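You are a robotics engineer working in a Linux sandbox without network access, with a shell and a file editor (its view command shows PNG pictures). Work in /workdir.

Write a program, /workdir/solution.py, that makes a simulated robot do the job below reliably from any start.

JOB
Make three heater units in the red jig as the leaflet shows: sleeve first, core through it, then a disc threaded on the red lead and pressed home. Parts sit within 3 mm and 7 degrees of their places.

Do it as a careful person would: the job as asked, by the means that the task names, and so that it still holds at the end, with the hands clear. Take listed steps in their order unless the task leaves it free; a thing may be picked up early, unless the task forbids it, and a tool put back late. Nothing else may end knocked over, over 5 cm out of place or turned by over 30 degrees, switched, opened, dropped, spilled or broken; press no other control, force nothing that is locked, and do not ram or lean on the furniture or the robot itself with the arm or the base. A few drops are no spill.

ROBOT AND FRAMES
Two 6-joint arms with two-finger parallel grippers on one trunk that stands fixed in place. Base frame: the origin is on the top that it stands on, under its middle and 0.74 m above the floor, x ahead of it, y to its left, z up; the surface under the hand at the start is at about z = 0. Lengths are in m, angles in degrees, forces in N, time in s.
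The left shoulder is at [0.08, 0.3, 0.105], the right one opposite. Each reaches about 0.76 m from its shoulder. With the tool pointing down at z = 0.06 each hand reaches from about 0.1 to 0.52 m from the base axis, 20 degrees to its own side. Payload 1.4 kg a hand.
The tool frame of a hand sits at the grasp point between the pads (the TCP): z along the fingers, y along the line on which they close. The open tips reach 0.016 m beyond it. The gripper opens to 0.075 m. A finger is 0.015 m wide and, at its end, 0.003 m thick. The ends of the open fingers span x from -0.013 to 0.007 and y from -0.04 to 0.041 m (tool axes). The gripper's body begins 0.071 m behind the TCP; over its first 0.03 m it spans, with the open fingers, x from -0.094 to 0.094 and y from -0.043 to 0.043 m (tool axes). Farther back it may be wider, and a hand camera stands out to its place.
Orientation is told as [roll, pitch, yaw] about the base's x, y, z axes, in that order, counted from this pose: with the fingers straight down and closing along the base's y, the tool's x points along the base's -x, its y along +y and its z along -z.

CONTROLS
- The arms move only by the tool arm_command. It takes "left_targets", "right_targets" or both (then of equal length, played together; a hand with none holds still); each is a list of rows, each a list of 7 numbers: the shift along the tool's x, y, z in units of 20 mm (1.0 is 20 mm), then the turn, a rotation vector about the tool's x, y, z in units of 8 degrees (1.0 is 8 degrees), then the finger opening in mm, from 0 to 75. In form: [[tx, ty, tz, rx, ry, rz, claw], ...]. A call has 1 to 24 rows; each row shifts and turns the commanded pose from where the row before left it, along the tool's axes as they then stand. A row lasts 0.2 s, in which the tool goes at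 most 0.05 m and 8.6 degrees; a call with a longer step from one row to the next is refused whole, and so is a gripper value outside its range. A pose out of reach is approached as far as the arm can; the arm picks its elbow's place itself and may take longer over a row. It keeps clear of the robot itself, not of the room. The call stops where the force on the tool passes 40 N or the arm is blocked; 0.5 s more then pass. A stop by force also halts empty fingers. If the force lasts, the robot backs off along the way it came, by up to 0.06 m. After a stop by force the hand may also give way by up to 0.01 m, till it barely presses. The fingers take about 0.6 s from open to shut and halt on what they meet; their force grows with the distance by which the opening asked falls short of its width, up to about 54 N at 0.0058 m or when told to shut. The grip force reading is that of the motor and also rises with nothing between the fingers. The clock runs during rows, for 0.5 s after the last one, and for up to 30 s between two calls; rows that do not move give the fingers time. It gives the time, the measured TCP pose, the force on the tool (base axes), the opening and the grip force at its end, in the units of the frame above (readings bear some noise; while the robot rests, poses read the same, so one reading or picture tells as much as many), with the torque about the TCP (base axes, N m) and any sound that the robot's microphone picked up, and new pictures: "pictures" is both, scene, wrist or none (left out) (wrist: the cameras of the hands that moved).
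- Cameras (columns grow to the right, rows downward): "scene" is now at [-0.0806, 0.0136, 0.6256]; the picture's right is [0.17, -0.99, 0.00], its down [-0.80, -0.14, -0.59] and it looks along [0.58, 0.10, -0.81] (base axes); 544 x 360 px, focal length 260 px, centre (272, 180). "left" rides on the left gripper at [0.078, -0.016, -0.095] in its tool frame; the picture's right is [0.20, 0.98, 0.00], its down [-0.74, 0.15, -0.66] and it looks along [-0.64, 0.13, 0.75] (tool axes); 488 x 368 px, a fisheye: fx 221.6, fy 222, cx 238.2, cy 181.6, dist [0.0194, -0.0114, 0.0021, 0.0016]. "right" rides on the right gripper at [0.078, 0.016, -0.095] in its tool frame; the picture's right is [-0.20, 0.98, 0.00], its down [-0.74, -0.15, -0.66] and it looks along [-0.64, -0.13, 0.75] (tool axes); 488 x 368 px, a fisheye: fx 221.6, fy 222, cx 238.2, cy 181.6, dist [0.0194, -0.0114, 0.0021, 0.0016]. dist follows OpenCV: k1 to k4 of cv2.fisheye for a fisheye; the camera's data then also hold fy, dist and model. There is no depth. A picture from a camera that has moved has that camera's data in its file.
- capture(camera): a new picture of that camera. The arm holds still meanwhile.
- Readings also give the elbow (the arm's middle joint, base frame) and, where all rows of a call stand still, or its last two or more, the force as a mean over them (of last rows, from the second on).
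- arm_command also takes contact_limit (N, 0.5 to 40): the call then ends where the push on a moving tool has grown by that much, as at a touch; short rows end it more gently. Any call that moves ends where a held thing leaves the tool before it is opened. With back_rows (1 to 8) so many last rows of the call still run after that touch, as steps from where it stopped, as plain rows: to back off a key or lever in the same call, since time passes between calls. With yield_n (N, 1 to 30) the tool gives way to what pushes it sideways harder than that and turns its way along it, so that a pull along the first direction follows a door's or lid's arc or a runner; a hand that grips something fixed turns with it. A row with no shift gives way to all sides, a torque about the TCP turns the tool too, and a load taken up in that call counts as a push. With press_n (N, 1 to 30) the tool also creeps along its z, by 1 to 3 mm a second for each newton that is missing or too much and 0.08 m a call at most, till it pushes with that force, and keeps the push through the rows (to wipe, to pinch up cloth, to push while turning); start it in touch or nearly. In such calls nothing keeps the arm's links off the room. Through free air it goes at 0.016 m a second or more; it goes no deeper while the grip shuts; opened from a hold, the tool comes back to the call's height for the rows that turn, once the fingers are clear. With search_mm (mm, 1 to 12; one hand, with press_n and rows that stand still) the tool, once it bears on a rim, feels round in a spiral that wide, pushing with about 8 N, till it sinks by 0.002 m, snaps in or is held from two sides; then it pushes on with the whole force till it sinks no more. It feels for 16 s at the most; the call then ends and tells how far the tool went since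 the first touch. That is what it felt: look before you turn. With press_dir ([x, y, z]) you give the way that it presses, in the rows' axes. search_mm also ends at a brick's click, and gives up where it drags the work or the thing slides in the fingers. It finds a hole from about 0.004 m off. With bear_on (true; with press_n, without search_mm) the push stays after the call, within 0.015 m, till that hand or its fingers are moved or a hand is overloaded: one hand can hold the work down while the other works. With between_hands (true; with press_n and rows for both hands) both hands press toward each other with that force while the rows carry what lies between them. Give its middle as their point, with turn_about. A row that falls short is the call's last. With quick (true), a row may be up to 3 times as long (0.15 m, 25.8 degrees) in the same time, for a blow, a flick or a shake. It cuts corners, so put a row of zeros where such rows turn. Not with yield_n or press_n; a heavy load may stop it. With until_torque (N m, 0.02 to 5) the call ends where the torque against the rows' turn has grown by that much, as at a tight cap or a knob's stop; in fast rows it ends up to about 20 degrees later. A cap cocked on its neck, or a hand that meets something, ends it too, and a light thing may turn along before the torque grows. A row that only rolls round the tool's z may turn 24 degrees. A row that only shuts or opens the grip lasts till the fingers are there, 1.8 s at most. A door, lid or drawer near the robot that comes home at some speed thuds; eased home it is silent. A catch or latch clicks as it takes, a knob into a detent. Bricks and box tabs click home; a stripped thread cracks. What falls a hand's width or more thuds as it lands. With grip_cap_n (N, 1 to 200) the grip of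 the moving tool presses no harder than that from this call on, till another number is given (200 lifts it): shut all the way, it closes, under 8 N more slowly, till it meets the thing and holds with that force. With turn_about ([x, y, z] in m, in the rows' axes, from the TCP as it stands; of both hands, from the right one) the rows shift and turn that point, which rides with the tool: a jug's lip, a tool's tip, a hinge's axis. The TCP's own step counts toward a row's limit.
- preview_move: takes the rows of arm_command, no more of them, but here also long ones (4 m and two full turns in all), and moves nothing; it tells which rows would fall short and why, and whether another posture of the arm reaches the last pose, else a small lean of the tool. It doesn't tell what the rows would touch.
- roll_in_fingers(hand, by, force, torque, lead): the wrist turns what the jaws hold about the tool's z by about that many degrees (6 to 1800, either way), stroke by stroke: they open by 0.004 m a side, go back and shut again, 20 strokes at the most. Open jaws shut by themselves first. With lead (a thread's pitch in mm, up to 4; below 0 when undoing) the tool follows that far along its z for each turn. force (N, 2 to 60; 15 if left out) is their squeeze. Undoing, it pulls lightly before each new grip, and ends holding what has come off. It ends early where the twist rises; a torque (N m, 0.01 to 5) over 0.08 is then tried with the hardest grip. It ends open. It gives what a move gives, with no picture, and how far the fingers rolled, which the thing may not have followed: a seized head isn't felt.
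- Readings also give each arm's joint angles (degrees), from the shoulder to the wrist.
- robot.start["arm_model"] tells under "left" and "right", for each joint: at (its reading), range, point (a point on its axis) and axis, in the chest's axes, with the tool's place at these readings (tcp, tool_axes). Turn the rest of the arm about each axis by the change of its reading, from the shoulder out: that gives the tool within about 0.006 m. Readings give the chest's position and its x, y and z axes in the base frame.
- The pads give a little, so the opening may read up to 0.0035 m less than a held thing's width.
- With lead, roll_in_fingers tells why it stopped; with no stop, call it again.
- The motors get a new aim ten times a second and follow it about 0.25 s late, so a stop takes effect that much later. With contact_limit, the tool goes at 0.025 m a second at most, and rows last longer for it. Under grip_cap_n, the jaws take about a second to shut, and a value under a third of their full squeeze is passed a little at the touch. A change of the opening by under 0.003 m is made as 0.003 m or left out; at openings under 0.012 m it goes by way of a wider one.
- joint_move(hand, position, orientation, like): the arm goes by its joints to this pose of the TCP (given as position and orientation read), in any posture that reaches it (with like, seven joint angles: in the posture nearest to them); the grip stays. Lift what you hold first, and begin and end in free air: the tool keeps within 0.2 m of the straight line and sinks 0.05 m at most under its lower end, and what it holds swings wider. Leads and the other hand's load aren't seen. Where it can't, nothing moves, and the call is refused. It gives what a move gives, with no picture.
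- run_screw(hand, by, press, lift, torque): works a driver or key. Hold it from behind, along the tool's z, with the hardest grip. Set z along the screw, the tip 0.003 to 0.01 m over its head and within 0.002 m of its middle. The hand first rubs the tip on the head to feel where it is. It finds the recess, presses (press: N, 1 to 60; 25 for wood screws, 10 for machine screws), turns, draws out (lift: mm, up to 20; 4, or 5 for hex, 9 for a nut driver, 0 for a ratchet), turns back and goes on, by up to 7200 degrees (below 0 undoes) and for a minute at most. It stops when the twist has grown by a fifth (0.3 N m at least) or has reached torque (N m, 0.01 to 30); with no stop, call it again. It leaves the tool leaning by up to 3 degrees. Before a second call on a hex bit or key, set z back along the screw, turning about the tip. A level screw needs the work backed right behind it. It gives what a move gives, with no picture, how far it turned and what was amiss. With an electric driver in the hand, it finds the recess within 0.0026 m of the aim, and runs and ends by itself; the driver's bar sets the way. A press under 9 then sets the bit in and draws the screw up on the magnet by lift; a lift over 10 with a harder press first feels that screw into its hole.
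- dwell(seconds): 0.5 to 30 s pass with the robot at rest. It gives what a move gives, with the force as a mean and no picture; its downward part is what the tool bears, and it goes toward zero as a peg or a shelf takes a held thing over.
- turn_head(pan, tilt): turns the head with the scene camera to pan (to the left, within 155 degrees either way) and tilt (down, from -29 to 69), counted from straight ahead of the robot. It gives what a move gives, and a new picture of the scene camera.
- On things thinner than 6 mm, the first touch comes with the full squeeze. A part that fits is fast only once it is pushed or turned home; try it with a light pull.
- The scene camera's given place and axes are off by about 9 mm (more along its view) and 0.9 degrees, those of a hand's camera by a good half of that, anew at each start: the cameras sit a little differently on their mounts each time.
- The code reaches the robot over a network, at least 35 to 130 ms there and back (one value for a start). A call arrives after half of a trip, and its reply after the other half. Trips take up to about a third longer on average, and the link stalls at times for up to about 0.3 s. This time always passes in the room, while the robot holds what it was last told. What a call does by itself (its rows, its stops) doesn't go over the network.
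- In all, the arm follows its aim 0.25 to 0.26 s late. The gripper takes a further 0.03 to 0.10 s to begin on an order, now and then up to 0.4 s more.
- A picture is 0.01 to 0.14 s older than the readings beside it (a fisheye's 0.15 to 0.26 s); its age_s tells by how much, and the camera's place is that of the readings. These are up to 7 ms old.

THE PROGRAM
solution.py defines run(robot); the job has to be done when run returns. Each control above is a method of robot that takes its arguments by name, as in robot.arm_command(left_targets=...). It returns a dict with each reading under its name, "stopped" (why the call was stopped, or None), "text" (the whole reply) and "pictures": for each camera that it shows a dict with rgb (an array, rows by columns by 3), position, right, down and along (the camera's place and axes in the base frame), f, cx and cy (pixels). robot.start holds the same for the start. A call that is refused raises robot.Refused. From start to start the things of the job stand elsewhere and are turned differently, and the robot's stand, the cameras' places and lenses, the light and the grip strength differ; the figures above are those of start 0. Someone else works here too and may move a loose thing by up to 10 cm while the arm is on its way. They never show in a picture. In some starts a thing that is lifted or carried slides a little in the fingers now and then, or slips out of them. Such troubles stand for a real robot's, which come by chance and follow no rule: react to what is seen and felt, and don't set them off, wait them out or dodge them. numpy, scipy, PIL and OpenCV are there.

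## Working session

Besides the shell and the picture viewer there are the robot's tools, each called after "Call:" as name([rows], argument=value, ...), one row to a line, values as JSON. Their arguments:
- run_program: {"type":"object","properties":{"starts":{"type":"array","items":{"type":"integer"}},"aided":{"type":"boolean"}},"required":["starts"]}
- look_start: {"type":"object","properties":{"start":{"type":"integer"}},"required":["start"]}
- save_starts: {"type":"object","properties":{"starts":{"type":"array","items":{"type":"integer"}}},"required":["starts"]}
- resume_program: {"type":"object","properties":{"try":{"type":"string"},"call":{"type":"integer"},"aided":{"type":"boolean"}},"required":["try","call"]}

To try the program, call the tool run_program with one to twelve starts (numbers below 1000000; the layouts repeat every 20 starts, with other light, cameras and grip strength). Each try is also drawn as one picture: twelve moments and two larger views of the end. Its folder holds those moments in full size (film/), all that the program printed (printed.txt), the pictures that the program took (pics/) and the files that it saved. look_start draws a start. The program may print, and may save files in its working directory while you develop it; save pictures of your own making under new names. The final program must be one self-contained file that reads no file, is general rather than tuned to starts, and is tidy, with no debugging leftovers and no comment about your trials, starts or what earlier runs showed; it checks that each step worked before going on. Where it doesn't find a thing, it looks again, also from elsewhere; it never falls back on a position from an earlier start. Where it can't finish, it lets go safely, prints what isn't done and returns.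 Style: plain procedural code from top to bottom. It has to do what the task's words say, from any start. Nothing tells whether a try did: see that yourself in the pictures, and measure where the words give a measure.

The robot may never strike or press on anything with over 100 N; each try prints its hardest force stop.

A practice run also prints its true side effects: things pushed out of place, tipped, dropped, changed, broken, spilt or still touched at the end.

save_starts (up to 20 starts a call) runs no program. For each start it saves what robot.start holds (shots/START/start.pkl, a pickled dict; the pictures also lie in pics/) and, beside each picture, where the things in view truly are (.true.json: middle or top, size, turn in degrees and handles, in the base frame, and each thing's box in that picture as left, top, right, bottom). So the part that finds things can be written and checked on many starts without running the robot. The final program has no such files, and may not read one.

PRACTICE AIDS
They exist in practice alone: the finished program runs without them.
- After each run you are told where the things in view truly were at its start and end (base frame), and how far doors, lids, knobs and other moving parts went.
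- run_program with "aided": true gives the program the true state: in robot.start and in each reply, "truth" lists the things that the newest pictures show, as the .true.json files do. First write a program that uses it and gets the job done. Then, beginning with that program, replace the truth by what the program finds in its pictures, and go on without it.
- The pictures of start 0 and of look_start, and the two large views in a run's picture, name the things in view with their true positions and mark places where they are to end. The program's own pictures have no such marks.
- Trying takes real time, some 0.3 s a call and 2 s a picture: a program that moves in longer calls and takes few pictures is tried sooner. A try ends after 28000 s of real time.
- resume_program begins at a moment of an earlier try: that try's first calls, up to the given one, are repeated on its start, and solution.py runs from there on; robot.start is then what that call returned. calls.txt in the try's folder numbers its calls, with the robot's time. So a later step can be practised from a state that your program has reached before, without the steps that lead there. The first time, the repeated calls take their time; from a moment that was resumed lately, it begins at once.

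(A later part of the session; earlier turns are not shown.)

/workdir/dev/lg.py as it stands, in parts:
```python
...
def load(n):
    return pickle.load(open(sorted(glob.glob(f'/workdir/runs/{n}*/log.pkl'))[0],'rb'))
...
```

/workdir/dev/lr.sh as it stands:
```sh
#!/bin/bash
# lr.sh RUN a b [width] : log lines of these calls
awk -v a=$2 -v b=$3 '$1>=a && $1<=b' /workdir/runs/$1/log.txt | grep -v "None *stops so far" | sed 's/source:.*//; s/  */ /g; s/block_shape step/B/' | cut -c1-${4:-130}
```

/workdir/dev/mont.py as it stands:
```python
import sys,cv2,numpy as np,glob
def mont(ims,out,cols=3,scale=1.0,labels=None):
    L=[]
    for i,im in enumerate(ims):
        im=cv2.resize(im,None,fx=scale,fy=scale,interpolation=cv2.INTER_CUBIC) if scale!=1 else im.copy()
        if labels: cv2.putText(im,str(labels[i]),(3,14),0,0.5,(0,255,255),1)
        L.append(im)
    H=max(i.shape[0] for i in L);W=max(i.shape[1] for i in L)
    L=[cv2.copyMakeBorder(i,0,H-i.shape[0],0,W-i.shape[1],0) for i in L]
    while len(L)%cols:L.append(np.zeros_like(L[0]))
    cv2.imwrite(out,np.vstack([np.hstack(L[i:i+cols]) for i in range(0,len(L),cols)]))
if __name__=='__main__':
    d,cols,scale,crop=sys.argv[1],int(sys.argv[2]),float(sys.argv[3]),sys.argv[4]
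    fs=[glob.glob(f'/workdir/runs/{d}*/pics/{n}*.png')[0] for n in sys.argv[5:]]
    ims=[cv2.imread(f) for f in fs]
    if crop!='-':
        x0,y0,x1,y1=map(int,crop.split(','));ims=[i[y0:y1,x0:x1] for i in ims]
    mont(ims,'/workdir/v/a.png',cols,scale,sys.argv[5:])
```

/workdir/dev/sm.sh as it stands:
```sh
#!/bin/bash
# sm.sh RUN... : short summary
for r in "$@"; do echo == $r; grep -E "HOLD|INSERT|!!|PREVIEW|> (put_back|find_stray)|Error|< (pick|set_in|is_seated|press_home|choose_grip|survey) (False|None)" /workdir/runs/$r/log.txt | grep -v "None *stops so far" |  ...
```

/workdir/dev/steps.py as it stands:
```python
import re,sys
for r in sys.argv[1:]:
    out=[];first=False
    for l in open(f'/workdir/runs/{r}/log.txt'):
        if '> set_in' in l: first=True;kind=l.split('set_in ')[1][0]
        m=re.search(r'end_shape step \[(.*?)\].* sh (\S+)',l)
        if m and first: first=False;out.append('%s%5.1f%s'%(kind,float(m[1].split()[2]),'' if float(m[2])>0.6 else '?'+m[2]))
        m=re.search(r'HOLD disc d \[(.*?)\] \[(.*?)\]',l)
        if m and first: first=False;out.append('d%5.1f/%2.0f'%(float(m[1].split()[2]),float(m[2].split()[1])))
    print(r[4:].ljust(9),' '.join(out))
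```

Call:
run_program(starts=[20,21,22,23,24,25,26,27,28,29,35,38], aided=true)

```text
start 20: the program ran to its end; ended at 584 s after 589 calls; force stops 0; side effects: none; picture: runs/018_start20/film.png
truly, at the start (base frame, m): large sleeve middle [0.334, -0.19, 0.019], turned -123.0 degrees; large core middle [0.476, -0.094, 0.047], turned -120.0 degrees; large sleeve middle [0.306, -0.234, 0.019], turned -123.0 degrees; large core middle [0.454, -0.141, 0.047], turned -111.0 degrees; large sleeve middle [0.278, -0.278, 0.019], turned -123.0 degrees; large core middle [0.435, -0.189, 0.047], turned -102.0 degrees; large disc middle [0.296, 0.24, 0.008], turned -66.0 degrees; large disc middle [0.356, 0.204, 0.008], turned -66.0 degrees; large disc middle [0.385, 0.27, 0.008], turned -66.0 degrees; shallow disc tray middle [0.348, 0.234, 0.008], turned -64.0 degrees; sleeve holder middle [0.306, -0.234, 0.008], turned -123.0 degrees; core holder middle [0.455, -0.142, 0.013], turned -113.0 degrees; small carton middle [0.697, 0.4, 0.05], turned -86.0 degrees; leaflet middle [0.64, -0.07, 0.133], turned -95.0 degrees; small carton middle [0.707, -0.42, 0.04], turned -93.0 degrees
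truly, at the end (base frame, m): large sleeve middle [0.327, -0.02, 0.031], turned -90.0 degrees; large core middle [0.327, 0.036, 0.046], turned -90.0 degrees; large sleeve middle [0.327, -0.075, 0.031], turned -120.0 degrees; large core middle [0.327, -0.019, 0.046], turned 180.0 degrees; large sleeve middle [0.327, 0.035, 0.031], turned -90.0 degrees; large core middle [0.326, -0.076, 0.047], turned -75.0 degrees; large disc middle [0.327, 0.037, 0.061], turned -65.0 degrees; large disc middle [0.327, -0.018, 0.061], turned -45.0 degrees; large disc middle [0.326, -0.077, 0.061], turned -105.0 degrees; sleeve holder middle [0.306, -0.234, 0.008], turned -123.0 degrees; shallow disc tray middle [0.348, 0.233, 0.008], turned -64.0 degrees; core holder middle [0.455, -0.142, 0.013], turned -113.0 degrees; small carton middle [0.697, 0.4, 0.05], turned -86.0 degrees; small carton middle [0.707, -0.42, 0.04], turned -93.0 degrees
units [3, 3, 3]
calls 571 time 583.5 cpu 47

start 21: the program ran to its end; ended at 648 s after 620 calls; force stops 0; side effects: none; picture: runs/018_start21/film.png
truly, at the start (base frame, m): large core middle [0.49, -0.063, 0.047], turned -87.0 degrees; large core middle [0.497, -0.114, 0.047], turned -78.0 degrees; large core middle [0.508, -0.165, 0.047], turned -69.0 degrees; large disc middle [0.28, 0.314, 0.008], turned -72.0 degrees; large disc middle [0.335, 0.271, 0.008], turned -72.0 degrees; large disc middle [0.371, 0.333, 0.008], turned -72.0 degrees; shallow disc tray middle [0.331, 0.301, 0.008], turned -70.0 degrees; core holder middle [0.498, -0.115, 0.013], turned -80.0 degrees; sleeve holder middle [0.2, -0.155, 0.008], turned -87.0 degrees; leaflet middle [0.662, 0.119, 0.133], turned -87.0 degrees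; small carton middle [0.707, -0.32, 0.04], turned -93.0 degrees; small carton middle [0.697, 0.5, 0.05], turned -86.0 degrees
truly, at the end (base frame, m): large sleeve middle [0.327, 0.08, 0.031], turned -85.0 degrees; large core middle [0.328, 0.026, 0.047], turned -78.0 degrees; large sleeve middle [0.327, 0.135, 0.031], turned -79.0 degrees; large core middle [0.328, 0.136, 0.047], turned -80.0 degrees; large sleeve middle [0.327, 0.025, 0.031], turned -79.0 degrees; large core middle [0.327, 0.081, 0.047], turned -80.0 degrees; large disc middle [0.328, 0.136, 0.061], turned -93.0 degrees; large disc middle [0.327, 0.082, 0.061], turned -64.0 degrees; large disc middle [0.328, 0.027, 0.061], turned -79.0 degrees; shallow disc tray middle [0.332, 0.301, 0.008], turned -70.0 degrees; sleeve holder middle [0.201, -0.156, 0.008], turned -87.0 degrees; core holder middle [0.498, -0.115, 0.013], turned -80.0 degrees; small carton middle [0.697, 0.5, 0.05], turned -86.0 degrees; yellow tray middle [0.277, -0.835, 0.013], turned -90.0 degrees; small carton middle [0.707, -0.32, 0.04], turned -93.0 degrees
units [3, 3, 3]
calls 602 time 648.2 cpu 49

start 22: the program ran to its end; ended at 718 s after 657 calls; force stops 0; side effects: none; picture: runs/018_start22/film.png
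truly, at the start (base frame, m): large sleeve middle [0.368, -0.18, 0.019], turned -121.0 degrees; large core middle [0.48, -0.168, 0.047], turned -99.0 degrees; large sleeve middle [0.341, -0.225, 0.019], turned -121.0 degrees; large sleeve middle [0.315, -0.269, 0.019], turned -121.0 degrees; large core middle [0.477, -0.272, 0.047], turned -81.0 degrees; large disc middle [0.243, 0.231, 0.008], turned -86.0 degrees; large disc middle [0.287, 0.176, 0.008], turned -86.0 degrees; large disc middle [0.336, 0.228, 0.008], turned -86.0 degrees; sleeve holder middle [0.341, -0.225, 0.008], turned -121.0 degrees; core holder middle [0.478, -0.22, 0.013], turned -92.0 degrees; shallow disc tray middle [0.29, 0.207, 0.008], turned -84.0 degrees; small carton middle [0.697, 0.4, 0.05], turned -86.0 degrees; small carton middle [0.707, -0.42, 0.04], turned -93.0 degrees; leaflet middle [0.669, -0.062, 0.133], turned -87.0 degrees
truly, at the end (base frame, m): large sleeve middle [0.327, 0.035, 0.031], turned -91.0 degrees; large core middle [0.326, -0.021, 0.046], turned -90.0 degrees; large sleeve middle [0.327, -0.075, 0.031], turned -90.0 degrees; large core middle [0.326, -0.076, 0.046], turned -91.0 degrees; large sleeve middle [0.327, -0.02, 0.031], turned -90.0 degrees; large core middle [0.328, 0.034, 0.047], turned -91.0 degrees; large disc middle [0.325, -0.022, 0.061], turned -158.0 degrees; large disc middle [0.325, -0.077, 0.061], turned -137.0 degrees; large disc middle [0.328, 0.034, 0.061], turned -87.0 degrees; sleeve holder middle [0.341, -0.225, 0.008], turned -121.0 degrees; shallow disc tray middle [0.29, 0.206, 0.008], turned -84.0 degrees; core holder middle [0.478, -0.221, 0.013], turned -92.0 degrees; small carton middle [0.697, 0.4, 0.05], turned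 -86.0 degrees; small carton middle [0.707, -0.42, 0.04], turned -93.0 degrees
units [3, 3, 3]
calls 639 time 717.5 cpu 50

start 23: the program ran to its end; ended at 650 s after 637 calls; force stops 0; side effects: none; picture: runs/018_start23/film.png
truly, at the start (base frame, m): large core middle [0.375, 0.111, 0.047], turned -122.0 degrees; large core middle [0.351, 0.065, 0.047], turned -113.0 degrees; large disc middle [0.236, 0.41, 0.008], turned -117.0 degrees; large disc middle [0.244, 0.34, 0.008], turned -117.0 degrees; large disc middle [0.314, 0.359, 0.008], turned -117.0 degrees; leaflet middle [0.531, 0.153, 0.133], turned -89.0 degrees; shallow disc tray middle [0.263, 0.365, 0.008], turned -115.0 degrees; small carton middle [0.557, -0.22, 0.04], turned -93.0 degrees; core holder middle [0.352, 0.064, 0.013], turned -115.0 degrees; small carton middle [0.547, 0.6, 0.05], turned -86.0 degrees; sleeve holder middle [0.098, -0.108, 0.008], turned -86.0 degrees
truly, at the end (base frame, m): large sleeve middle [0.177, 0.18, 0.031], turned 45.0 degrees; large core middle [0.177, 0.237, 0.046], turned -70.0 degrees; large sleeve middle [0.177, 0.235, 0.031], turned -60.0 degrees; large core middle [0.178, 0.126, 0.046], turned -91.0 degrees; large sleeve middle [0.177, 0.125, 0.031], turned 45.0 degrees; large core middle [0.176, 0.181, 0.046], turned -90.0 degrees; large disc middle [0.178, 0.127, 0.061], turned -157.0 degrees; large disc middle [0.177, 0.237, 0.061], turned -88.0 degrees; large disc middle [0.175, 0.182, 0.061], turned -127.0 degrees; shallow disc tray middle [0.263, 0.365, 0.008], turned -115.0 degrees; small carton middle [0.557, -0.22, 0.04], turned -93.0 degrees; yellow tray middle [0.127, -0.735, 0.013], turned -90.0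 degrees; small carton middle [0.547, 0.6, 0.05], turned -86.0 degrees; sleeve holder middle [0.098, -0.108, 0.008], turned -86.0 degrees
units [3, 3, 3]
calls 619 time 649.7 cpu 49

start 24: the program ran to its end; ended at 643 s after 630 calls; force stops 0; side effects: none; picture: runs/018_start24/film.png
truly, at the start (base frame, m): large core middle [0.494, -0.065, 0.047], turned -105.0 degrees; large core middle [0.484, -0.116, 0.047], turned -96.0 degrees; large core middle [0.478, -0.167, 0.047], turned -87.0 degrees; large disc middle [0.225, 0.36, 0.008], turned -56.0 degrees; large disc middle [0.29, 0.334, 0.008], turned -56.0 degrees; large disc middle [0.307, 0.403, 0.008], turned -56.0 degrees; shallow disc tray middle [0.278, 0.362, 0.008], turned -54.0 degrees; core holder middle [0.485, -0.117, 0.013], turned -98.0 degrees; leaflet middle [0.656, 0.143, 0.133], turned -86.0 degrees; small carton middle [0.707, -0.32, 0.04], turned -93.0 degrees; sleeve holder middle [0.179, -0.059, 0.008], turned -54.0 degrees; small carton middle [0.697, 0.5, 0.05], turned -86.0 degrees
truly, at the end (base frame, m): large sleeve middle [0.327, 0.135, 0.031], turned -76.0 degrees; large core middle [0.325, 0.135, 0.046], turned -77.0 degrees; large sleeve middle [0.327, 0.025, 0.031], turned -90.0 degrees; large core middle [0.328, 0.025, 0.047], turned -90.0 degrees; large sleeve middle [0.327, 0.08, 0.031], turned -47.0 degrees; large core middle [0.328, 0.079, 0.047], turned -92.0 degrees; large disc middle [0.328, 0.025, 0.061], turned -106.0 degrees; large disc middle [0.325, 0.135, 0.061], turned -77.0 degrees; large disc middle [0.329, 0.079, 0.061], turned -75.0 degrees; shallow disc tray middle [0.278, 0.362, 0.008], turned -54.0 degrees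; core holder middle [0.485, -0.116, 0.013], turned -99.0 degrees; sleeve holder middle [0.179, -0.059, 0.008], turned -54.0 degrees; small carton middle [0.697, 0.5, 0.05], turned -86.0 degrees; yellow tray middle [0.277, -0.835, 0.013], turned -90.0 degrees; small carton middle [0.707, -0.32, 0.04], turned -93.0 degrees
units [3, 3, 3]
calls 612 time 643.1 cpu 48

start 25: the program ran to its end; ended at 555 s after 454 calls; force stops 0; side effects: none; picture: runs/018_start25/film.png
truly, at the start (base frame, m): large core middle [0.365, 0.132, 0.047], turned -107.0 degrees; large core middle [0.354, 0.081, 0.047], turned -98.0 degrees; large core middle [0.347, 0.029, 0.047], turned -89.0 degrees; leaflet middle [0.52, 0.219, 0.133], turned -89.0 degrees; small carton middle [0.557, -0.17, 0.04], turned -93.0 degrees; core holder middle [0.355, 0.08, 0.013], turned -100.0 degrees; shallow disc tray middle [0.102, 0.504, 0.008], turned -91.0 degrees; small carton middle [0.547, 0.65, 0.05], turned -86.0 degrees; sleeve holder middle [0.103, 0.012, 0.008], turned -102.0 degrees
truly, at the end (base frame, m): large sleeve middle [0.177, 0.175, 0.031], turned -90.0 degrees; large core middle [0.229, 0.267, 0.005], turned -62.0 degrees; large core middle [0.176, 0.231, 0.047], turned -81.0 degrees; large sleeve middle [0.177, 0.23, 0.031], turned 159.0 degrees; large core middle [0.177, 0.174, 0.047], turned -91.0 degrees; sleeve holder middle [0.103, 0.012, 0.008], turned -102.0 degrees; yellow tray middle [0.127, -0.685, 0.013], turned -90.0 degrees; small carton middle [0.557, -0.17, 0.04], turned -93.0 degrees; packet middle [0.177, -0.835, 0.015], turned -76.0 degrees
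units [1, 2, 2]
calls 440 time 555.1 cpu 52

start 26: the program ran to its end; ended at 635 s after 648 calls; force stops 0; side effects: none; picture: runs/018_start26/film.png
truly, at the start (base frame, m): large sleeve middle [0.251, -0.16, 0.019], turned -86.0 degrees; large core middle [0.521, -0.154, 0.047], turned -117.0 degrees; large sleeve middle [0.254, -0.212, 0.019], turned -86.0 degrees; large core middle [0.502, -0.202, 0.047], turned -108.0 degrees; large sleeve middle [0.257, -0.264, 0.019], turned -86.0 degrees; large core middle [0.486, -0.251, 0.047], turned -99.0 degrees; large disc middle [0.288, 0.208, 0.008], turned -66.0 degrees; large disc middle [0.348, 0.172, 0.008], turned -66.0 degrees; large disc middle [0.377, 0.237, 0.008], turned -66.0 degrees; shallow disc tray middle [0.341, 0.201, 0.008], turned -64.0 degrees; core holder middle [0.502, -0.203, 0.013], turned -110.0 degrees; sleeve holder middle [0.254, -0.212, 0.008], turned -86.0 degrees; small carton middle [0.697, 0.4, 0.05], turned -86.0 degrees; small carton middle [0.707, -0.42, 0.04], turned -93.0 degrees; leaflet middle [0.673, -0.035, 0.133], turned -92.0 degrees
truly, at the end (base frame, m): large sleeve middle [0.327, -0.02, 0.031], turned -89.0 degrees; large core middle [0.328, 0.036, 0.046], turned -90.0 degrees; large sleeve middle [0.327, 0.035, 0.031], turned -90.0 degrees; large core middle [0.328, -0.019, 0.046], turned -180.0 degrees; large sleeve middle [0.327, -0.075, 0.031], turned -74.0 degrees; large core middle [0.328, -0.075, 0.047], turned -77.0 degrees; large disc middle [0.328, 0.037, 0.061], turned -63.0 degrees; large disc middle [0.328, -0.018, 0.061], turned -52.0 degrees; large disc middle [0.328, -0.075, 0.061], turned -56.0 degrees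; sleeve holder middle [0.254, -0.212, 0.008], turned -86.0 degrees; shallow disc tray middle [0.341, 0.201, 0.008], turned -64.0 degrees; core holder middle [0.503, -0.203, 0.013], turned -110.0 degrees; small carton middle [0.697, 0.4, 0.05], turned -86.0 degrees; small carton middle [0.707, -0.42, 0.04], turned -93.0 degrees
units [3, 3, 3]
calls 630 time 635.2 cpu 52

start 27: the program ran to its end; ended at 640 s after 639 calls; force stops 0; side effects: none; picture: runs/018_start27/film.png
truly, at the start (base frame, m): large core middle [0.434, -0.112, 0.047], turned -109.0 degrees; large core middle [0.422, -0.162, 0.047], turned -100.0 degrees; large core middle [0.413, -0.213, 0.047], turned -91.0 degrees; large disc middle [0.277, 0.333, 0.008], turned -110.0 degrees; large disc middle [0.295, 0.265, 0.008], turned -110.0 degrees; large disc middle [0.361, 0.293, 0.008], turned -110.0 degrees; shallow disc tray middle [0.309, 0.292, 0.008], turned -108.0 degrees; core holder middle [0.423, -0.163, 0.013], turned -102.0 degrees; sleeve holder middle [0.238, -0.17, 0.008], turned -108.0 degrees; leaflet middle [0.616, 0.148, 0.133], turned -91.0 degrees; small carton middle [0.707, -0.32, 0.04], turned -93.0 degrees; small carton middle [0.697, 0.5, 0.05], turned -86.0 degrees
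truly, at the end (base frame, m): large sleeve middle [0.327, 0.135, 0.031], turned -81.0 degrees; large core middle [0.328, 0.025, 0.047], turned -80.0 degrees; large sleeve middle [0.327, 0.08, 0.031], turned -86.0 degrees; large core middle [0.326, 0.135, 0.046], turned -80.0 degrees; large sleeve middle [0.327, 0.025, 0.031], turned -80.0 degrees; large core middle [0.326, 0.081, 0.046], turned -85.0 degrees; large disc middle [0.325, 0.135, 0.061], turned -129.0 degrees; large disc middle [0.329, 0.025, 0.061], turned -102.0 degrees; large disc middle [0.325, 0.082, 0.061], turned -109.0 degrees; shallow disc tray middle [0.31, 0.292, 0.008], turned -108.0 degrees; sleeve holder middle [0.238, -0.17, 0.008], turned -108.0 degrees; core holder middle [0.423, -0.163, 0.013], turned -102.0 degrees; yellow tray middle [0.277, -0.835, 0.013], turned -90.0 degrees; small carton middle [0.697, 0.5, 0.05], turned -86.0 degrees; leaflet middle [0.616, 0.148, 0.133], turned -91.0 degrees
units [3, 3, 3]
calls 621 time 639.8 cpu 50

start 28: the program ran to its end; ended at 654 s after 572 calls; force stops 0; side effects: none; picture: runs/018_start28/film.png
truly, at the start (base frame, m): large core middle [0.369, 0.117, 0.047], turned -98.0 degrees; large core middle [0.366, 0.066, 0.047], turned -89.0 degrees; large core middle [0.367, 0.014, 0.047], turned -80.0 degrees; large disc middle [0.237, 0.537, 0.008], turned -120.0 degrees; large disc middle [0.242, 0.467, 0.008], turned -120.0 degrees; large disc middle [0.312, 0.482, 0.008], turned -120.0 degrees; leaflet middle [0.526, 0.214, 0.133], turned -85.0 degrees; core holder middle [0.367, 0.065, 0.013], turned -91.0 degrees; small carton middle [0.607, -0.17, 0.04], turned -93.0 degrees; shallow disc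 tray middle [0.262, 0.49, 0.008], turned -118.0 degrees; sleeve holder middle [0.16, 0.015, 0.008], turned -74.0 degrees; small carton middle [0.597, 0.65, 0.05], turned -86.0 degrees
truly, at the end (base frame, m): large sleeve middle [0.227, 0.175, 0.031], turned -90.0 degrees; large core middle [0.227, 0.286, 0.046], turned -76.0 degrees; large sleeve middle [0.227, 0.285, 0.031], turned 100.0 degrees; large core middle [0.228, 0.231, 0.047], turned -80.0 degrees; large sleeve middle [0.227, 0.23, 0.031], turned 75.0 degrees; large core middle [0.226, 0.176, 0.046], turned -90.0 degrees; large disc middle [0.228, 0.287, 0.061], turned -142.0 degrees; large disc middle [0.228, 0.231, 0.061], turned -171.0 degrees; large disc middle [0.225, 0.176, 0.061], turned 178.0 degrees; shallow disc tray middle [0.262, 0.49, 0.008], turned -118.0 degrees; yellow tray middle [0.177, -0.685, 0.013], turned -90.0 degrees; small carton middle [0.607, -0.17, 0.04], turned -93.0 degrees; packet middle [0.227, -0.835, 0.015], turned -76.0 degrees; small carton middle [0.597, 0.65, 0.05], turned -86.0 degrees
units [3, 3, 3]
calls 554 time 653.8 cpu 49

start 29: the program ran to its end; ended at 662 s after 660 calls; force stops 0; side effects: none; picture: runs/018_start29/film.png
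truly, at the start (base frame, m): large core middle [0.419, 0.019, 0.047], turned -101.0 degrees; large core middle [0.413, -0.032, 0.047], turned -92.0 degrees; large core middle [0.411, -0.084, 0.047], turned -83.0 degrees; large disc middle [0.2, 0.373, 0.008], turned -73.0 degrees; large disc middle [0.255, 0.329, 0.008], turned -73.0 degrees; large disc middle [0.292, 0.39, 0.008], turned -73.0 degrees; shallow disc tray middle [0.252, 0.359, 0.008], turned -71.0 degrees; leaflet middle [0.651, 0.209, 0.133], turned -89.0 degrees; core holder middle [0.414, -0.033, 0.013], turned -94.0 degrees; small carton middle [0.707, -0.22, 0.04], turned -93.0 degrees; sleeve holder middle [0.21, -0.051, 0.008], turned -120.0 degrees; small carton middle [0.697, 0.6, 0.05], turned -86.0 degrees
truly, at the end (base frame, m): large sleeve middle [0.327, 0.235, 0.031], turned -100.0 degrees; large core middle [0.326, 0.234, 0.046], turned -100.0 degrees; large sleeve middle [0.327, 0.125, 0.031], turned -90.0 degrees; large core middle [0.326, 0.179, 0.046], turned -90.0 degrees; large sleeve middle [0.327, 0.18, 0.031], turned -90.0 degrees; large core middle [0.326, 0.126, 0.046], turned -91.0 degrees; large disc middle [0.325, 0.126, 0.061], turned -23.0 degrees; large disc middle [0.325, 0.233, 0.061], turned -121.0 degrees; large disc middle [0.325, 0.179, 0.061], turned -92.0 degrees; shallow disc tray middle [0.252, 0.36, 0.008], turned -71.0 degrees; yellow tray middle [0.277, -0.735, 0.013], turned -90.0 degrees; sleeve holder middle [0.211, -0.049, 0.008], turned -120.0 degrees; core holder middle [0.414, -0.033, 0.013], turned -94.0 degrees
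units [3, 3, 3]
calls 640 time 661.6 cpu 50

start 35: the program ran to its end; ended at 677 s after 595 calls; force stops 0; side effects: none; picture: runs/018_start35/film.png
truly, at the start (base frame, m): leaflet middle [0.482, 0.179, 0.133], turned -99.0 degrees; small carton middle [0.557, -0.17, 0.04], turned -93.0 degrees; core holder middle [0.25, 0.068, 0.013], turned -94.0 degrees; shallow disc tray middle [0.171, 0.529, 0.008], turned -64.0 degrees; small carton middle [0.547, 0.65, 0.05], turned -86.0 degrees; sleeve holder middle [0.107, -0.012, 0.008], turned -104.0 degrees
truly, at the end (base frame, m): large sleeve middle [0.177, 0.175, 0.031], turned -91.0 degrees; large core middle [0.177, 0.174, 0.047], turned -92.0 degrees; large sleeve middle [0.177, 0.23, 0.031], turned -180.0 degrees; large core middle [0.177, 0.285, 0.047], turned 11.0 degrees; large sleeve middle [0.177, 0.285, 0.031], turned -131.0 degrees; large core middle [0.176, 0.23, 0.047], turned 0.0 degrees; shallow disc tray middle [0.171, 0.529, 0.008], turned -64.0 degrees; sleeve holder middle [0.108, -0.01, 0.008], turned -105.0 degrees; core holder middle [0.25, 0.068, 0.013], turned -94.0 degrees; small carton middle [0.547, 0.65, 0.05], turned -86.0 degrees
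units [2, 2, 2]
calls 583 time 676.5 cpu 48

start 38: the program ran to its end; ended at 631 s after 611 calls; force stops 0; side effects: none; picture: runs/018_start38/film.png
truly, at the start (base frame, m): large core middle [0.52, -0.024, 0.047], turned -123.0 degrees; large core middle [0.496, -0.069, 0.047], turned -114.0 degrees; large core middle [0.475, -0.117, 0.047], turned -105.0 degrees; large disc middle [0.209, 0.463, 0.008], turned -75.0 degrees; large disc middle [0.263, 0.417, 0.008], turned -75.0 degrees; shallow disc tray middle [0.26, 0.448, 0.008], turned -73.0 degrees; core holder middle [0.496, -0.07, 0.013], turned -116.0 degrees; small carton middle [0.707, -0.22, 0.04], turned -93.0 degrees; sleeve holder middle [0.213, -0.01, 0.008], turned -118.0 degrees
truly, at the end (base frame, m): large sleeve middle [0.327, 0.235, 0.031], turned -90.0 degrees; large core middle [0.327, 0.181, 0.046], turned -90.0 degrees; large sleeve middle [0.327, 0.18, 0.031], turned -90.0 degrees; large core middle [0.328, 0.234, 0.047], turned -90.0 degrees; large sleeve middle [0.327, 0.125, 0.031], turned -92.0 degrees; large core middle [0.328, 0.125, 0.047], turned -92.0 degrees; large disc middle [0.329, 0.125, 0.061], turned -96.0 degrees; large disc middle [0.329, 0.234, 0.061], turned -98.0 degrees; large disc middle [0.327, 0.182, 0.061], turned -115.0 degrees; shallow disc tray middle [0.26, 0.448, 0.008], turned -73.0 degrees; yellow tray middle [0.277, -0.735, 0.013], turned -90.0 degrees; leaflet middle [0.635, 0.268, 0.133], turned -81.0 degrees
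units [3, 3, 3]
calls 591 time 630.9 cpu 50
```

```bash
cd /workdir/dev; N=60 ./sm.sh 018_start25 018_start35; for s in 20 21 22 23 24 26 27 28 29 38; do N=100 ./sm.sh 018_start$s | awk '/HOLD/{ if ($0 ~ /tilt ([4-9]|[1-9][0-9])/) print; next} /INSERT/{ for(i=1;i<=NF;i++) if($i=="seat") v=$(i+1); if (v>3) print; next} {print}'; done; python3 steps.py $(cd ../runs; ls -d 018*)
```

```text
== 018_start25
 60 114.9 HOLD sleeve d [-4.0 0.1 2.6] [ 0. 0. -0.] mouth [0. 0. 0.] true [164. 235.] z32 tilt 1
 85 135.1 INSERT sleeve above seat -1.5 lean 35 miss [ 0.6 -0.5] F [-1.5 -0.8 7.5] true [177. 230.] z16 tilt 0
121 180.7 HOLD sleeve d [-1.8 -0.0 0.8] [-0. -0. 0.] mouth [-55. 0. -0.] true [169. 281.] z32 tilt 1
158 209.3 INSERT sleeve above seat -1.7 lean 45 miss [ 0.1 -0.1] F [-0.9 -2.4 4.5] true [177. 285.] z16 tilt 0
194 271.2 HOLD sleeve d [-1.8 -0. 2.4] [-0. 0. 0.] mouth [55. 0. 0.] true [178. 191.] z32 tilt 0
214 286.9 INSERT sleeve above seat -1.2 lean 20 miss [ 1.1 -0.4] F [-1. 1. 10.] true [177. 175.] z16 tilt 1
235 316.1 !! arm_command stopped in row 17 (left hand): the held thing left the tool; the commanded pose is now the measured one heard:
240 321.7 < set_in False
249 341.1 < is_seated False
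277 381.3 HOLD core d [-0.0 -0.0 0.5] [ 0. 0. -0.] mouth [-0.0 0.2 14.0] true [175. 246.] z31 tilt 3
321 416.5 INSERT core above seat -0.4 lean 15 miss [ 0.0 -0.2] F [ 0.6 -0.1 9.9] true [176. 231.] z4 tilt 2
358 464.1 HOLD core d [-3.4 -0.0 3.1] [ 0. -0. 0.] mouth [55.3 -0.1 13.9] true [177. 190.] z31 tilt 1
369 472.2 INSERT core above seat 40.7 lean 25 miss [2.7 0.6] F [-1.2 1. 10.4] true [180. 176.] z46 tilt 0
382 485.8 HOLD core d [ 0.3 0. -0.1] [ 0. -0. 0.] mouth [55.3 -0.1 13.9] true [180. 191.] z32 tilt 0
416 513.4 INSERT core above seat -0.9 lean 25 miss [1.6 0.2] F [-2.6 1.2 12. ] true [178. 176.] z4 tilt 1
423 530.2 !! arm_command None left hand out of reach, approached as far as the arm can: row 20 (row 20: the arm would meet the robot's 
424 531.4 !! arm_command stopped in row 2 (left hand): the arm was blocked (forearm on the robot's body); the commanded pose is now the
426 533.7 !! arm_command stopped in row 7 (left hand): the arm was blocked (forearm on the robot's body); the commanded pose is now the
428 536.4 !! arm_command None left hand out of reach, approached as far as the arm can: row 8 (row 8: the arm would meet the robot's bo
429 537.2 !! arm_command None left hand out of reach, approached as far as the arm can: row 1 (row 1: the arm would meet the robot's bo
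431 539.6 !! arm_command None left hand out of reach, approached as far as the arm can: row 6 (row 6: the arm would meet the robot's bo
432 540.8 !! arm_command None hardest press of base, trunk or arm so far: 44 N stops so far: 2
434 547.3 !! arm_command None left hand out of reach, approached as far as the arm can: row 6 (row 6: joint 4 at its end (1 is at the s
435 549.0 !! arm_command None hardest press of base, trunk or arm so far: 44 N stops so far: 2
437 552.5 !! arm_command None left hand out of reach, approached as far as the arm can: row 12 (row 12: joint 4 at its end (1 is at the
439 553.9 !! arm_command None left hand out of reach, approached as far as the arm can: row 1 (row 1: joint 4 at its end (1 is at the s
440 555.1 !! arm_command None hardest press of base, trunk or arm so far: 44 N stops so far: 2
== 018_start35
 74 126.0 HOLD sleeve d [-4.1 -0.0 1.6] [ 0. 0. -0.] mouth [-55. 0. 0.] true [166. 276.] z32 tilt 1
 97 144.4 INSERT sleeve above seat 13.1 lean 40 miss [0.2 1.3] F [ 0. -2. 9.] true [177. 286.] z30 tilt 1
117 164.5 HOLD sleeve d [-0.1 0.0 0.0] [ 0. 0. -0.] mouth [-55. 0. -0.] true [169. 282.] z32 tilt 1
152 191.0 INSERT sleeve above seat -1.9 lean 40 miss [-0.1 0.3] F [ 0.2 -1.5 6.3] true [177. 285.] z16 tilt 0
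188 235.1 HOLD sleeve d [-0.2 -0.0 0.2] [-0. 0. 0.] mouth [-0. 0. 0.] true [189. 229.] z32 tilt 1
216 255.8 INSERT sleeve above seat -1.1 lean 30 miss [0.7 0.2] F [-0.6 0.1 7.7] true [177. 230.] z16 tilt 1
251 307.0 HOLD sleeve d [ 1.0 -0.1 1.6] [-0. -0. 0.] mouth [55. 0. 0.] true [180. 187.] z31 tilt 3
278 328.1 INSERT sleeve above seat 1.0 lean 15 miss [ 0.2 -0.4] F [-1.5 -0.8 15. ] true [178. 175.] z18 tilt 3
324 391.2 HOLD core d [-2.7 0.2 0.9] [ 0. -0. 0.] mouth [-55.1 -0.0 14.0] true [164. 281.] z31 tilt 1
325 392.3 !! arm_command None right hand out of reach, approached as far as the arm can: row 2 (row 2: the arm is stretched; short by 0
363 422.0 INSERT core above seat -1.2 lean 40 miss [ 0.5 -0.8] F [-1.4 -3.4 3.9] true [177. 285.] z4 tilt 0
400 469.5 HOLD core d [-3.8 0.1 1.5] [-0. -0. -0.] mouth [ 0.0 0.1 14. ] true [166. 231.] z31 tilt 1
438 499.2 INSERT core above seat -1.1 lean 35 miss [ 0.3 -0.4] F [-0.7 -1.6 8.2] true [178. 230.] z4 tilt 0
476 553.9 HOLD core d [-2.6 -0.2 1.7] [ 0. 4. -0.] mouth [55.4 0.1 14.0] true [173. 188.] z31 tilt 1
514 583.6 INSERT core above seat 8.5 lean 25 miss [ 1.3 -0.0] F [ 1. 0.6 10.1] true [175. 176.] z13 tilt 5
527 597.8 HOLD core d [-0.1 0.0 0.1] [-0. -5. 0.] mouth [55.6 0.1 14.0] true [175. 188.] z31 tilt 5
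559 623.0 INSERT core above seat -0.8 lean 25 miss [0.6 0.4] F [-2. 0.1 11.6] true [178. 176.] z4 tilt 1
569 646.1 !! arm_command None right hand out of reach, approached as far as the arm can: row 7 (row 7: the arm would meet the robot's b
574 656.4 !! arm_command None right hand out of reach, approached as far as the arm can: row 13 (row 13: joint 4 at its end (1 is at th
577 667.3 !! arm_command None right hand out of reach, approached as far as the arm can: row 16 (row 16: the arm would meet the robot's
578 668.1 !! arm_command None right hand out of reach, approached as far as the arm can: row 1 (row 1: the arm would meet the robot's b
580 672.4 !! arm_command None right hand out of reach, approached as far as the arm can: row 16 (row 16: the arm would meet the robot's
582 675.5 !! arm_command None right hand out of reach, approached as far as the arm can: row 10 (row 10: joint 4 at its end (1 is at th
583 676.5 !! arm_command None right hand out of reach, approached as far as the arm can: row 2 (row 2: joint 4 at its end (1 is at the 
== 018_start20
== 018_start21
== 018_start22
== 018_start23
510 547.9 INSERT disc above seat 30.5 lean 15 miss [ 0.2 -1.5] F [-0.2 -0.5 7.1] true [175. 124.] z88 tilt 1
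== 018_start24
== 018_start26
== 018_start27
== 018_start28
162 227.4 HOLD sleeve d [-7.7 -0.1 3.8] [-0. 5.5 0. ] mouth [55. 0. 0.] true [222. 190.] z31 tilt 5
214 286.1 HOLD core d [-1.2 -0.0 1.4] [ 0. -2.5 -0. ] mouth [-54.9 0.4 14.0] true [226. 273.] z31 tilt 4
== 018_start29
== 018_start38
start20   s -0.4 s -0.1 s  1.2 c  2.3 c -0.2 c -0.8 d -0.6/-1 d -0.6/-1 d  0.5/-1
start21   s  1.3 s  0.9 s  0.5 c -0.1 c -0.4 c  0.4 d  0.4/ 0 d -0.6/-1 d -0.3/-2
start22   s  0.7 s -0.0 s  1.8 c -0.8 c -1.4 c -1.6 d -0.5/-2 d  0.3/ 0 d -0.7/-1
start23   s -0.9 s -0.5 s  0.4 c  0.1 c  1.0 c  1.2 d  0.0/-2 d -1.0/-2 d -0.4/-1
start24   s  1.7 s  1.5 s  0.9 c -0.6 c -0.1 c -1.3 d -0.8/-2 d -0.2/-0 d -0.2/-1
start25   s  0.3 s  0.1 s  0.8 c  0.5 c  0.3
start26   s  1.5 s  0.3 s  0.6 c -3.9 c -1.9 c  1.3 d -0.2/-0 d  0.3/-2 d  0.2/-2
start27   s -0.2 s  0.9 s  1.2 c -0.5 c -1.1 c -0.3 d -0.1/-1 d -1.0/-0 d  0.0/-0
start28   s  1.7 s -1.6 s -3.1 c -0.2 c  0.8 c -0.6 d  0.1/-2 d -0.3/-2 d -0.0/-2
start29   s  0.2 s -0.5 s  0.1 c -0.6 c -1.0 c  0.1 d  0.1/-0 d -0.0/ 0 d -0.5/ 0
start35   s -0.4 s  0.0 s  2.9 c -0.9 c -1.1 c -0.7
start38   s  1.4 s  0.6 s -0.9 c -0.1 c  0.1 c  1.2 d -0.1/-0 d -0.8/-1 d -0.5/-0
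```

```bash
cd /workdir/dev; ./lr.sh 018_start25 222 242 | cut -c1-330; echo; ./lr.sh 018_start25 420 440 | cut -c1-420 | grep -v "fit pic"; python3 - <<'E'
import pickle,numpy as np
D=pickle.load(open('/workdir/runs/018_start25/dbg.pkl','rb'));T=D['truth']
for n in range(231,243):
    if n in T: print(n,[(t['centre'],t['tilt']) for t in T[n] if t['name'].endswith('core') and abs(t['centre'][2]-0.047)>0.002])
E
```

```text
222 301.6 . left 6 lag [0.91 0.97 2.51] [0.5 0.6 0.2] 0.0299 0
223 302.4 . left 1 lag [0.81 0.35 2.7 ] [0.3 -0.1 -0.4] 0.0299 0
224 303.3 . left 1 lag [0.45 0.14 2.05] [1.4 -0.2 1.2] 0.0299 0
225 303.3 fit pic225 B [ 2.47 -0.13 -0.42] [-0.01 0.04 -0.35] sh 0.84 seen 1.00 sw 0.03 sc 100
226 304.6 . left 2 lag [1.17 0.65 2.14] [-0.3 0.7 0.3] 0.0299 0.1
227 304.6 fit pic227 B [ 0.6 -0.04 0.27] [0.01 0.24 0.13] sh 0.82 seen 0.97 sw -0.00 sc 94
228 305.8 . left 1 lag [1.39 0.93 1.22] [-0.1 0.6 0.9] 0.0299 0
229 305.8 fit pic229 B [-0.24 -0.03 0.15] [0. 0.19 0.06] sh 0.82 seen 0.96 sw -0.08 sc 91
230 307.0 . left 1 lag [2.03 0.67 0.44] [-0.5 0.5 -0.3] 0.0299 0.1
231 307.8 . left 1 lag [ 1.77 0.37 -0.3 ] [0.2 -1.2 0.3] 0.0299 0.2
232 307.8 fit pic232 B [-0.01 -0.09 0.3 ] [0.05 0.01 0.05] sh 0.83 seen 0.97 sw -0.07 sc 95
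233 309.8 . left 4 lag [1.57 0.47 0.5 ] [0.2 -0.2 0.1] 0.0079 50.3
234 312.2 . left 9 lag [ 1.33 -0.03 1.66] [-0.8 0.2 -0.1] 0.0079 50
234 312.2 < pick <13.5 0.0 55.4|y180.0 z-17.1,0.0>
234 312.2 > set_in core {cost:7.48 hand:left lean:15 pick:-24.76 set:39.62 hole:0 
235 316.1 !! arm_command stopped in row 17 (left hand): the held thing left the tool; the commanded pose is now the measured one h
235 316.1 . left 24 lag [ 51.91 -40.86 41.74] [0.3 -0.3 0.2] 0 38.4
236 316.1 fit pic236 B [ 4.42 -8.9 -4.02] [ 0.01 -0.22 0.41] sh 0.98 seen 0.77 sw 0.29 sc 54
236 316.1 fit pic236 B [ 0.98 -0.08 -4.96] [-0.22 0.32 -2.78] sh 0.82 seen 0.62 sw 0.27 sc 54
237 320.0 . left 13 lag [-0.02 -0.45 1.98] [0.1 -0.3 1.5] 0 39.2
238 320.0 fit pic238 B [ 4.61 -1.96 0.64] [ 0.41 1.08 -0.03] sh 0.85 seen 0.72 sw 0.34 sc 79
238 320.0 fit pic238 B [ 3.13 3.73 -7.58] [ 0.32 1.18 -2.94] sh 0.85 seen 0.72 sw 0.30 sc 79
239 321.7 . left 1 lag [ 0.18 -0.13 0.45] [0.6 -0.2 -0.4] 0 38.9
240 321.7 fit pic240 B [-1.51 0.43 0.79] [ 0.04 0.57 -0.04] sh 0.88 seen 0.76 sw 0.09 sc 88
240 321.7 fit pic240 B [ 0.66 2.38 -6.05] [ 0.04 0.6 -3.02] sh 0.88 seen 0.76 sw 0.08 sc 87
240 321.7 < set_in False
241 323.4 . left 1 lag [-0.25 0.42 0.15] [0.3 -0.4 -0.2] 0 38.8
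242 325.0 . left 4 lag [-0.25 0.32 0.15] [-0.3 0.5 -0.8] 0.0299 0.1

420 518.6 < is_seated True
420 518.6 > take_stock core
420 518.6 > survey left core holder
421 524.0 . left 18 lag [-0.33 1.19 -0.6 ] [-0.1 -0.6 0.2] 0.0302 0.1
422 524.0 spot core holder [<350.8 95.3 26.0|y-96.0 z0.0,0.0> 0.8209]
422 524.0 < survey pic422
422 524.0 > choose_grip core [0]
422 524.0 > take_stock disc
422 524.0 > survey left tray
423 530.2 !! arm_command None left hand out of reach, approached as far as the arm can: row 20 (row 20: the arm would meet the rob
423 530.2 . left 24 lag [ 183.84 -232.09 36.5 ] [24.7 4.8 10.4] 0.0274 0.1
424 531.4 !! arm_command stopped in row 2 (left hand): the arm was blocked (forearm on the robot's body); the commanded pose is no
424 531.4 . left 16 lag [ 191.74 -232.89 40.2 ] [6.1 0.4 -0.4] 0.0299 0.1
425 531.4 spot tray [<40.0 272.0 16.0|y-87.0 z0.0,0.0> 0.1499]
426 533.7 !! arm_command stopped in row 7 (left hand): the arm was blocked (forearm on the robot's body); the commanded pose is no
426 533.7 . left 24 lag [ 186.04 -218.39 45.8 ] [3.7 -0.3 1] 0.0302 0.1
427 533.7 spot tray [<44.0 284.0 16.0|y-87.0 z0.0,0.0> 0.1492]
428 536.4 !! arm_command None left hand out of reach, approached as far as the arm can: row 8 (row 8: the arm would meet the robot
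428 536.4 . left 24 lag [ 169.24 -220.99 47. ] [5.7 1.8 -0.8] 0.0302 0
429 537.2 !! arm_command None left hand out of reach, approached as far as the arm can: row 1 (row 1: the arm would meet the robot
429 537.2 . left 10 lag [ 169.24 -220.89 47. ] [3.9 3 1.3] 0.0302 0
430 537.2 spot tray [<28.0 280.0 16.0|y-99.0 z0.0,0.0> 0.149]
431 539.6 !! arm_command None left hand out of reach, approached as far as the arm can: row 6 (row 6: the arm would meet the robot
431 539.6 . left 24 lag [-151.25 -456.12 53.3 ] [3.7 4.1 0.9] 0.0302 1.1
432 540.8 !! arm_command None hardest press of base, trunk or arm so far: 44 N stops so far: 2
432 540.8 . left 3 lag [-150.45 -456.62 51.6 ] [2 5 5.3] 0.0302 0.6
433 540.8 spot jig [<162.0 230.0 32.0|y-90.0 z0.0,0.0> 0.6673]
433 540.8 spot tray [<186.0 222.0 16.0|y-21.0 z0.0,0.0> 0.2015]
433 540.8 spot sleeve holder [<342.0 78.0 16.0|y-99.0 z0.0,0.0> 0.81]
433 540.8 spot sleeve holder [<90.0 10.0 16.0|y-102.0 z0.0,0.0> 0.7683]
433 540.8 spot sleeve holder [<90.0 10.0 16.0|y-102.0 z0.0,0.0> 0.7683]
433 540.8 spot core holder [<334.0 78.0 26.0|y-99.0 z0.0,0.0> 0.794]
434 547.3 !! arm_command None left hand out of reach, approached as far as the arm can: row 6 (row 6: joint 4 at its end (1 is at 
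434 547.3 . left 24 lag [-242.55 -78.73 75. ] [-1.6 -1.6 0.9] 0.0302 0.1
435 549.0 !! arm_command None hardest press of base, trunk or arm so far: 44 N stops so far: 2
435 549.0 . left 5 lag [-237.85 -86.63 45.4 ] [-1.2 -0.2 0.2] 0.0302 0.1
436 549.0 spot tray [<64.0 240.0 16.0|y-99.0 z0.0,0.0> 0.1495]
437 552.5 !! arm_command None left hand out of reach, approached as far as the arm can: row 12 (row 12: joint 4 at its end (1 is a
437 552.5 . left 17 lag [-247.05 -89.13 74.5 ] [-0.7 -0.4 -0.3] 0.0302 0.1
438 552.5 spot tray [<252.0 252.0 16.0|y-162.0 z0.0,0.0> 0.1383]
438 552.5 > choose_grip disc [1 2]
439 553.9 !! arm_command None left hand out of reach, approached as far as the arm can: row 1 (row 1: joint 4 at its end (1 is at 
439 553.9 . left 24 lag [-168.85 -447.92 54.9 ] [0.6 0.4 0] 0.0302 0.1
440 555.1 !! arm_command None hardest press of base, trunk or arm so far: 44 N stops so far: 2
440 555.1 . left 3 lag [-168.35 -447.82 50.3 ] [-0.1 0.4 0.6] 0.0302 0
440 555.1 END {jig:<190.9 249.8 27.0|y-90.3 z-0.0,0.0> tray:<186.0 222.0 16.0|y-21.0 z0.0,0.0> sleeve holder:<124.9 31.6 11.1|y-10
231 []
232 []
233 []
234 [([0.364, 0.129, 0.097], 2)]
235 [([0.229, 0.267, 0.005], 89)]
236 [([0.229, 0.267, 0.005], 89)]
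237 [([0.229, 0.267, 0.005], 90)]
238 [([0.229, 0.267, 0.005], 90)]
239 [([0.229, 0.267, 0.005], 90)]
240 [([0.229, 0.267, 0.005], 90)]
241 [([0.229, 0.267, 0.005], 90)]
242 [([0.229, 0.267, 0.005], 90)]
```

View /workdir/runs/018_start25/film.png

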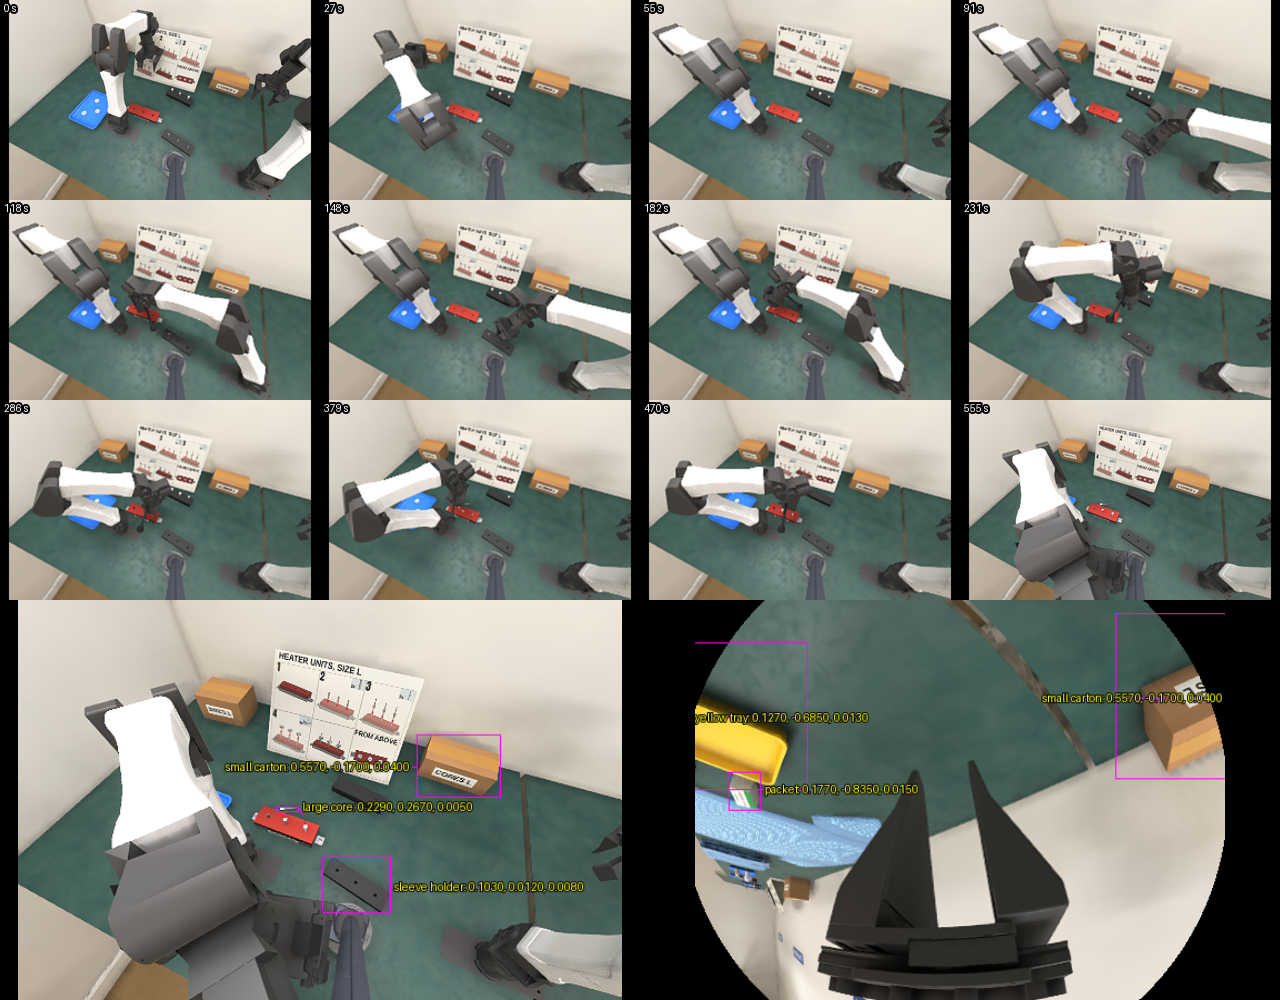

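```bash
cd /workdir/dev; for r in 018_start25 018_start35; do grep -E "spot (tray|jig)" ../runs/$r/log.txt | head -8 | cut -c1-100; ls ../runs/$r/pics/*scene*.png; done; python3 - <<'E'
import cv2,glob
from mont import mont
f=sorted(glob.glob('/workdir/runs/018_start25/pics/*scene*.png'))[:3]+sorted(glob.glob('/workdir/runs/018_start35/pics/*scene*.png'))[:3]
mont([cv2.imread(x) for x in f],'/workdir/v/a.png',3,1,[x[14:] for x in f])
E
```

```text
 13  18.4 spot jig [<162.0 226.0 32.0|y-93.0 z0.0,0.0> 0.6673]
 13  18.4 spot tray [<14.0 310.0 16.0|y-117.0 z0.0,0.0> 0.2286]
 17  32.9   spot jig [<180.0 256.0 32.0|y-93.0 z0.0,0.0> 0.7198]
425 531.4     spot tray [<40.0 272.0 16.0|y-87.0 z0.0,0.0> 0.1499]
427 533.7     spot tray [<44.0 284.0 16.0|y-87.0 z0.0,0.0> 0.1492]
430 537.2     spot tray [<28.0 280.0 16.0|y-99.0 z0.0,0.0> 0.149]
433 540.8     spot jig [<162.0 230.0 32.0|y-90.0 z0.0,0.0> 0.6673]
433 540.8     spot tray [<186.0 222.0 16.0|y-21.0 z0.0,0.0> 0.2015]
../runs/018_start25/pics/000_scene.png
../runs/018_start25/pics/015_scene.png
../runs/018_start25/pics/490_scene.png
 13  18.3 spot jig [<170.0 226.0 32.0|y-93.0 z0.0,0.0> 0.7022]
 13  18.3 spot tray [<30.0 -6.0 16.0|y-102.0 z0.0,0.0> 0.2501]
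 17  33.5   spot jig [<176.0 228.0 32.0|y-87.0 z0.0,0.0> 0.7195]
568 643.6     spot tray [<-36.0 68.0 16.0|y-3.0 z0.0,0.0> 0.2443]
570 646.1     spot tray [<28.0 36.0 16.0|y-105.0 z0.0,0.0> 0.2356]
573 652.7     spot tray [<44.0 32.0 16.0|y-114.0 z0.0,0.0> 0.2383]
576 658.4     spot jig [<170.0 226.0 32.0|y-93.0 z0.0,0.0> 0.6814]
576 658.4     spot tray [<146.0 514.0 16.0|y-150.0 z0.0,0.0> 0.2931]
../runs/018_start35/pics/000_scene.png
../runs/018_start35/pics/015_scene.png
../runs/018_start35/pics/634_scene.png
```

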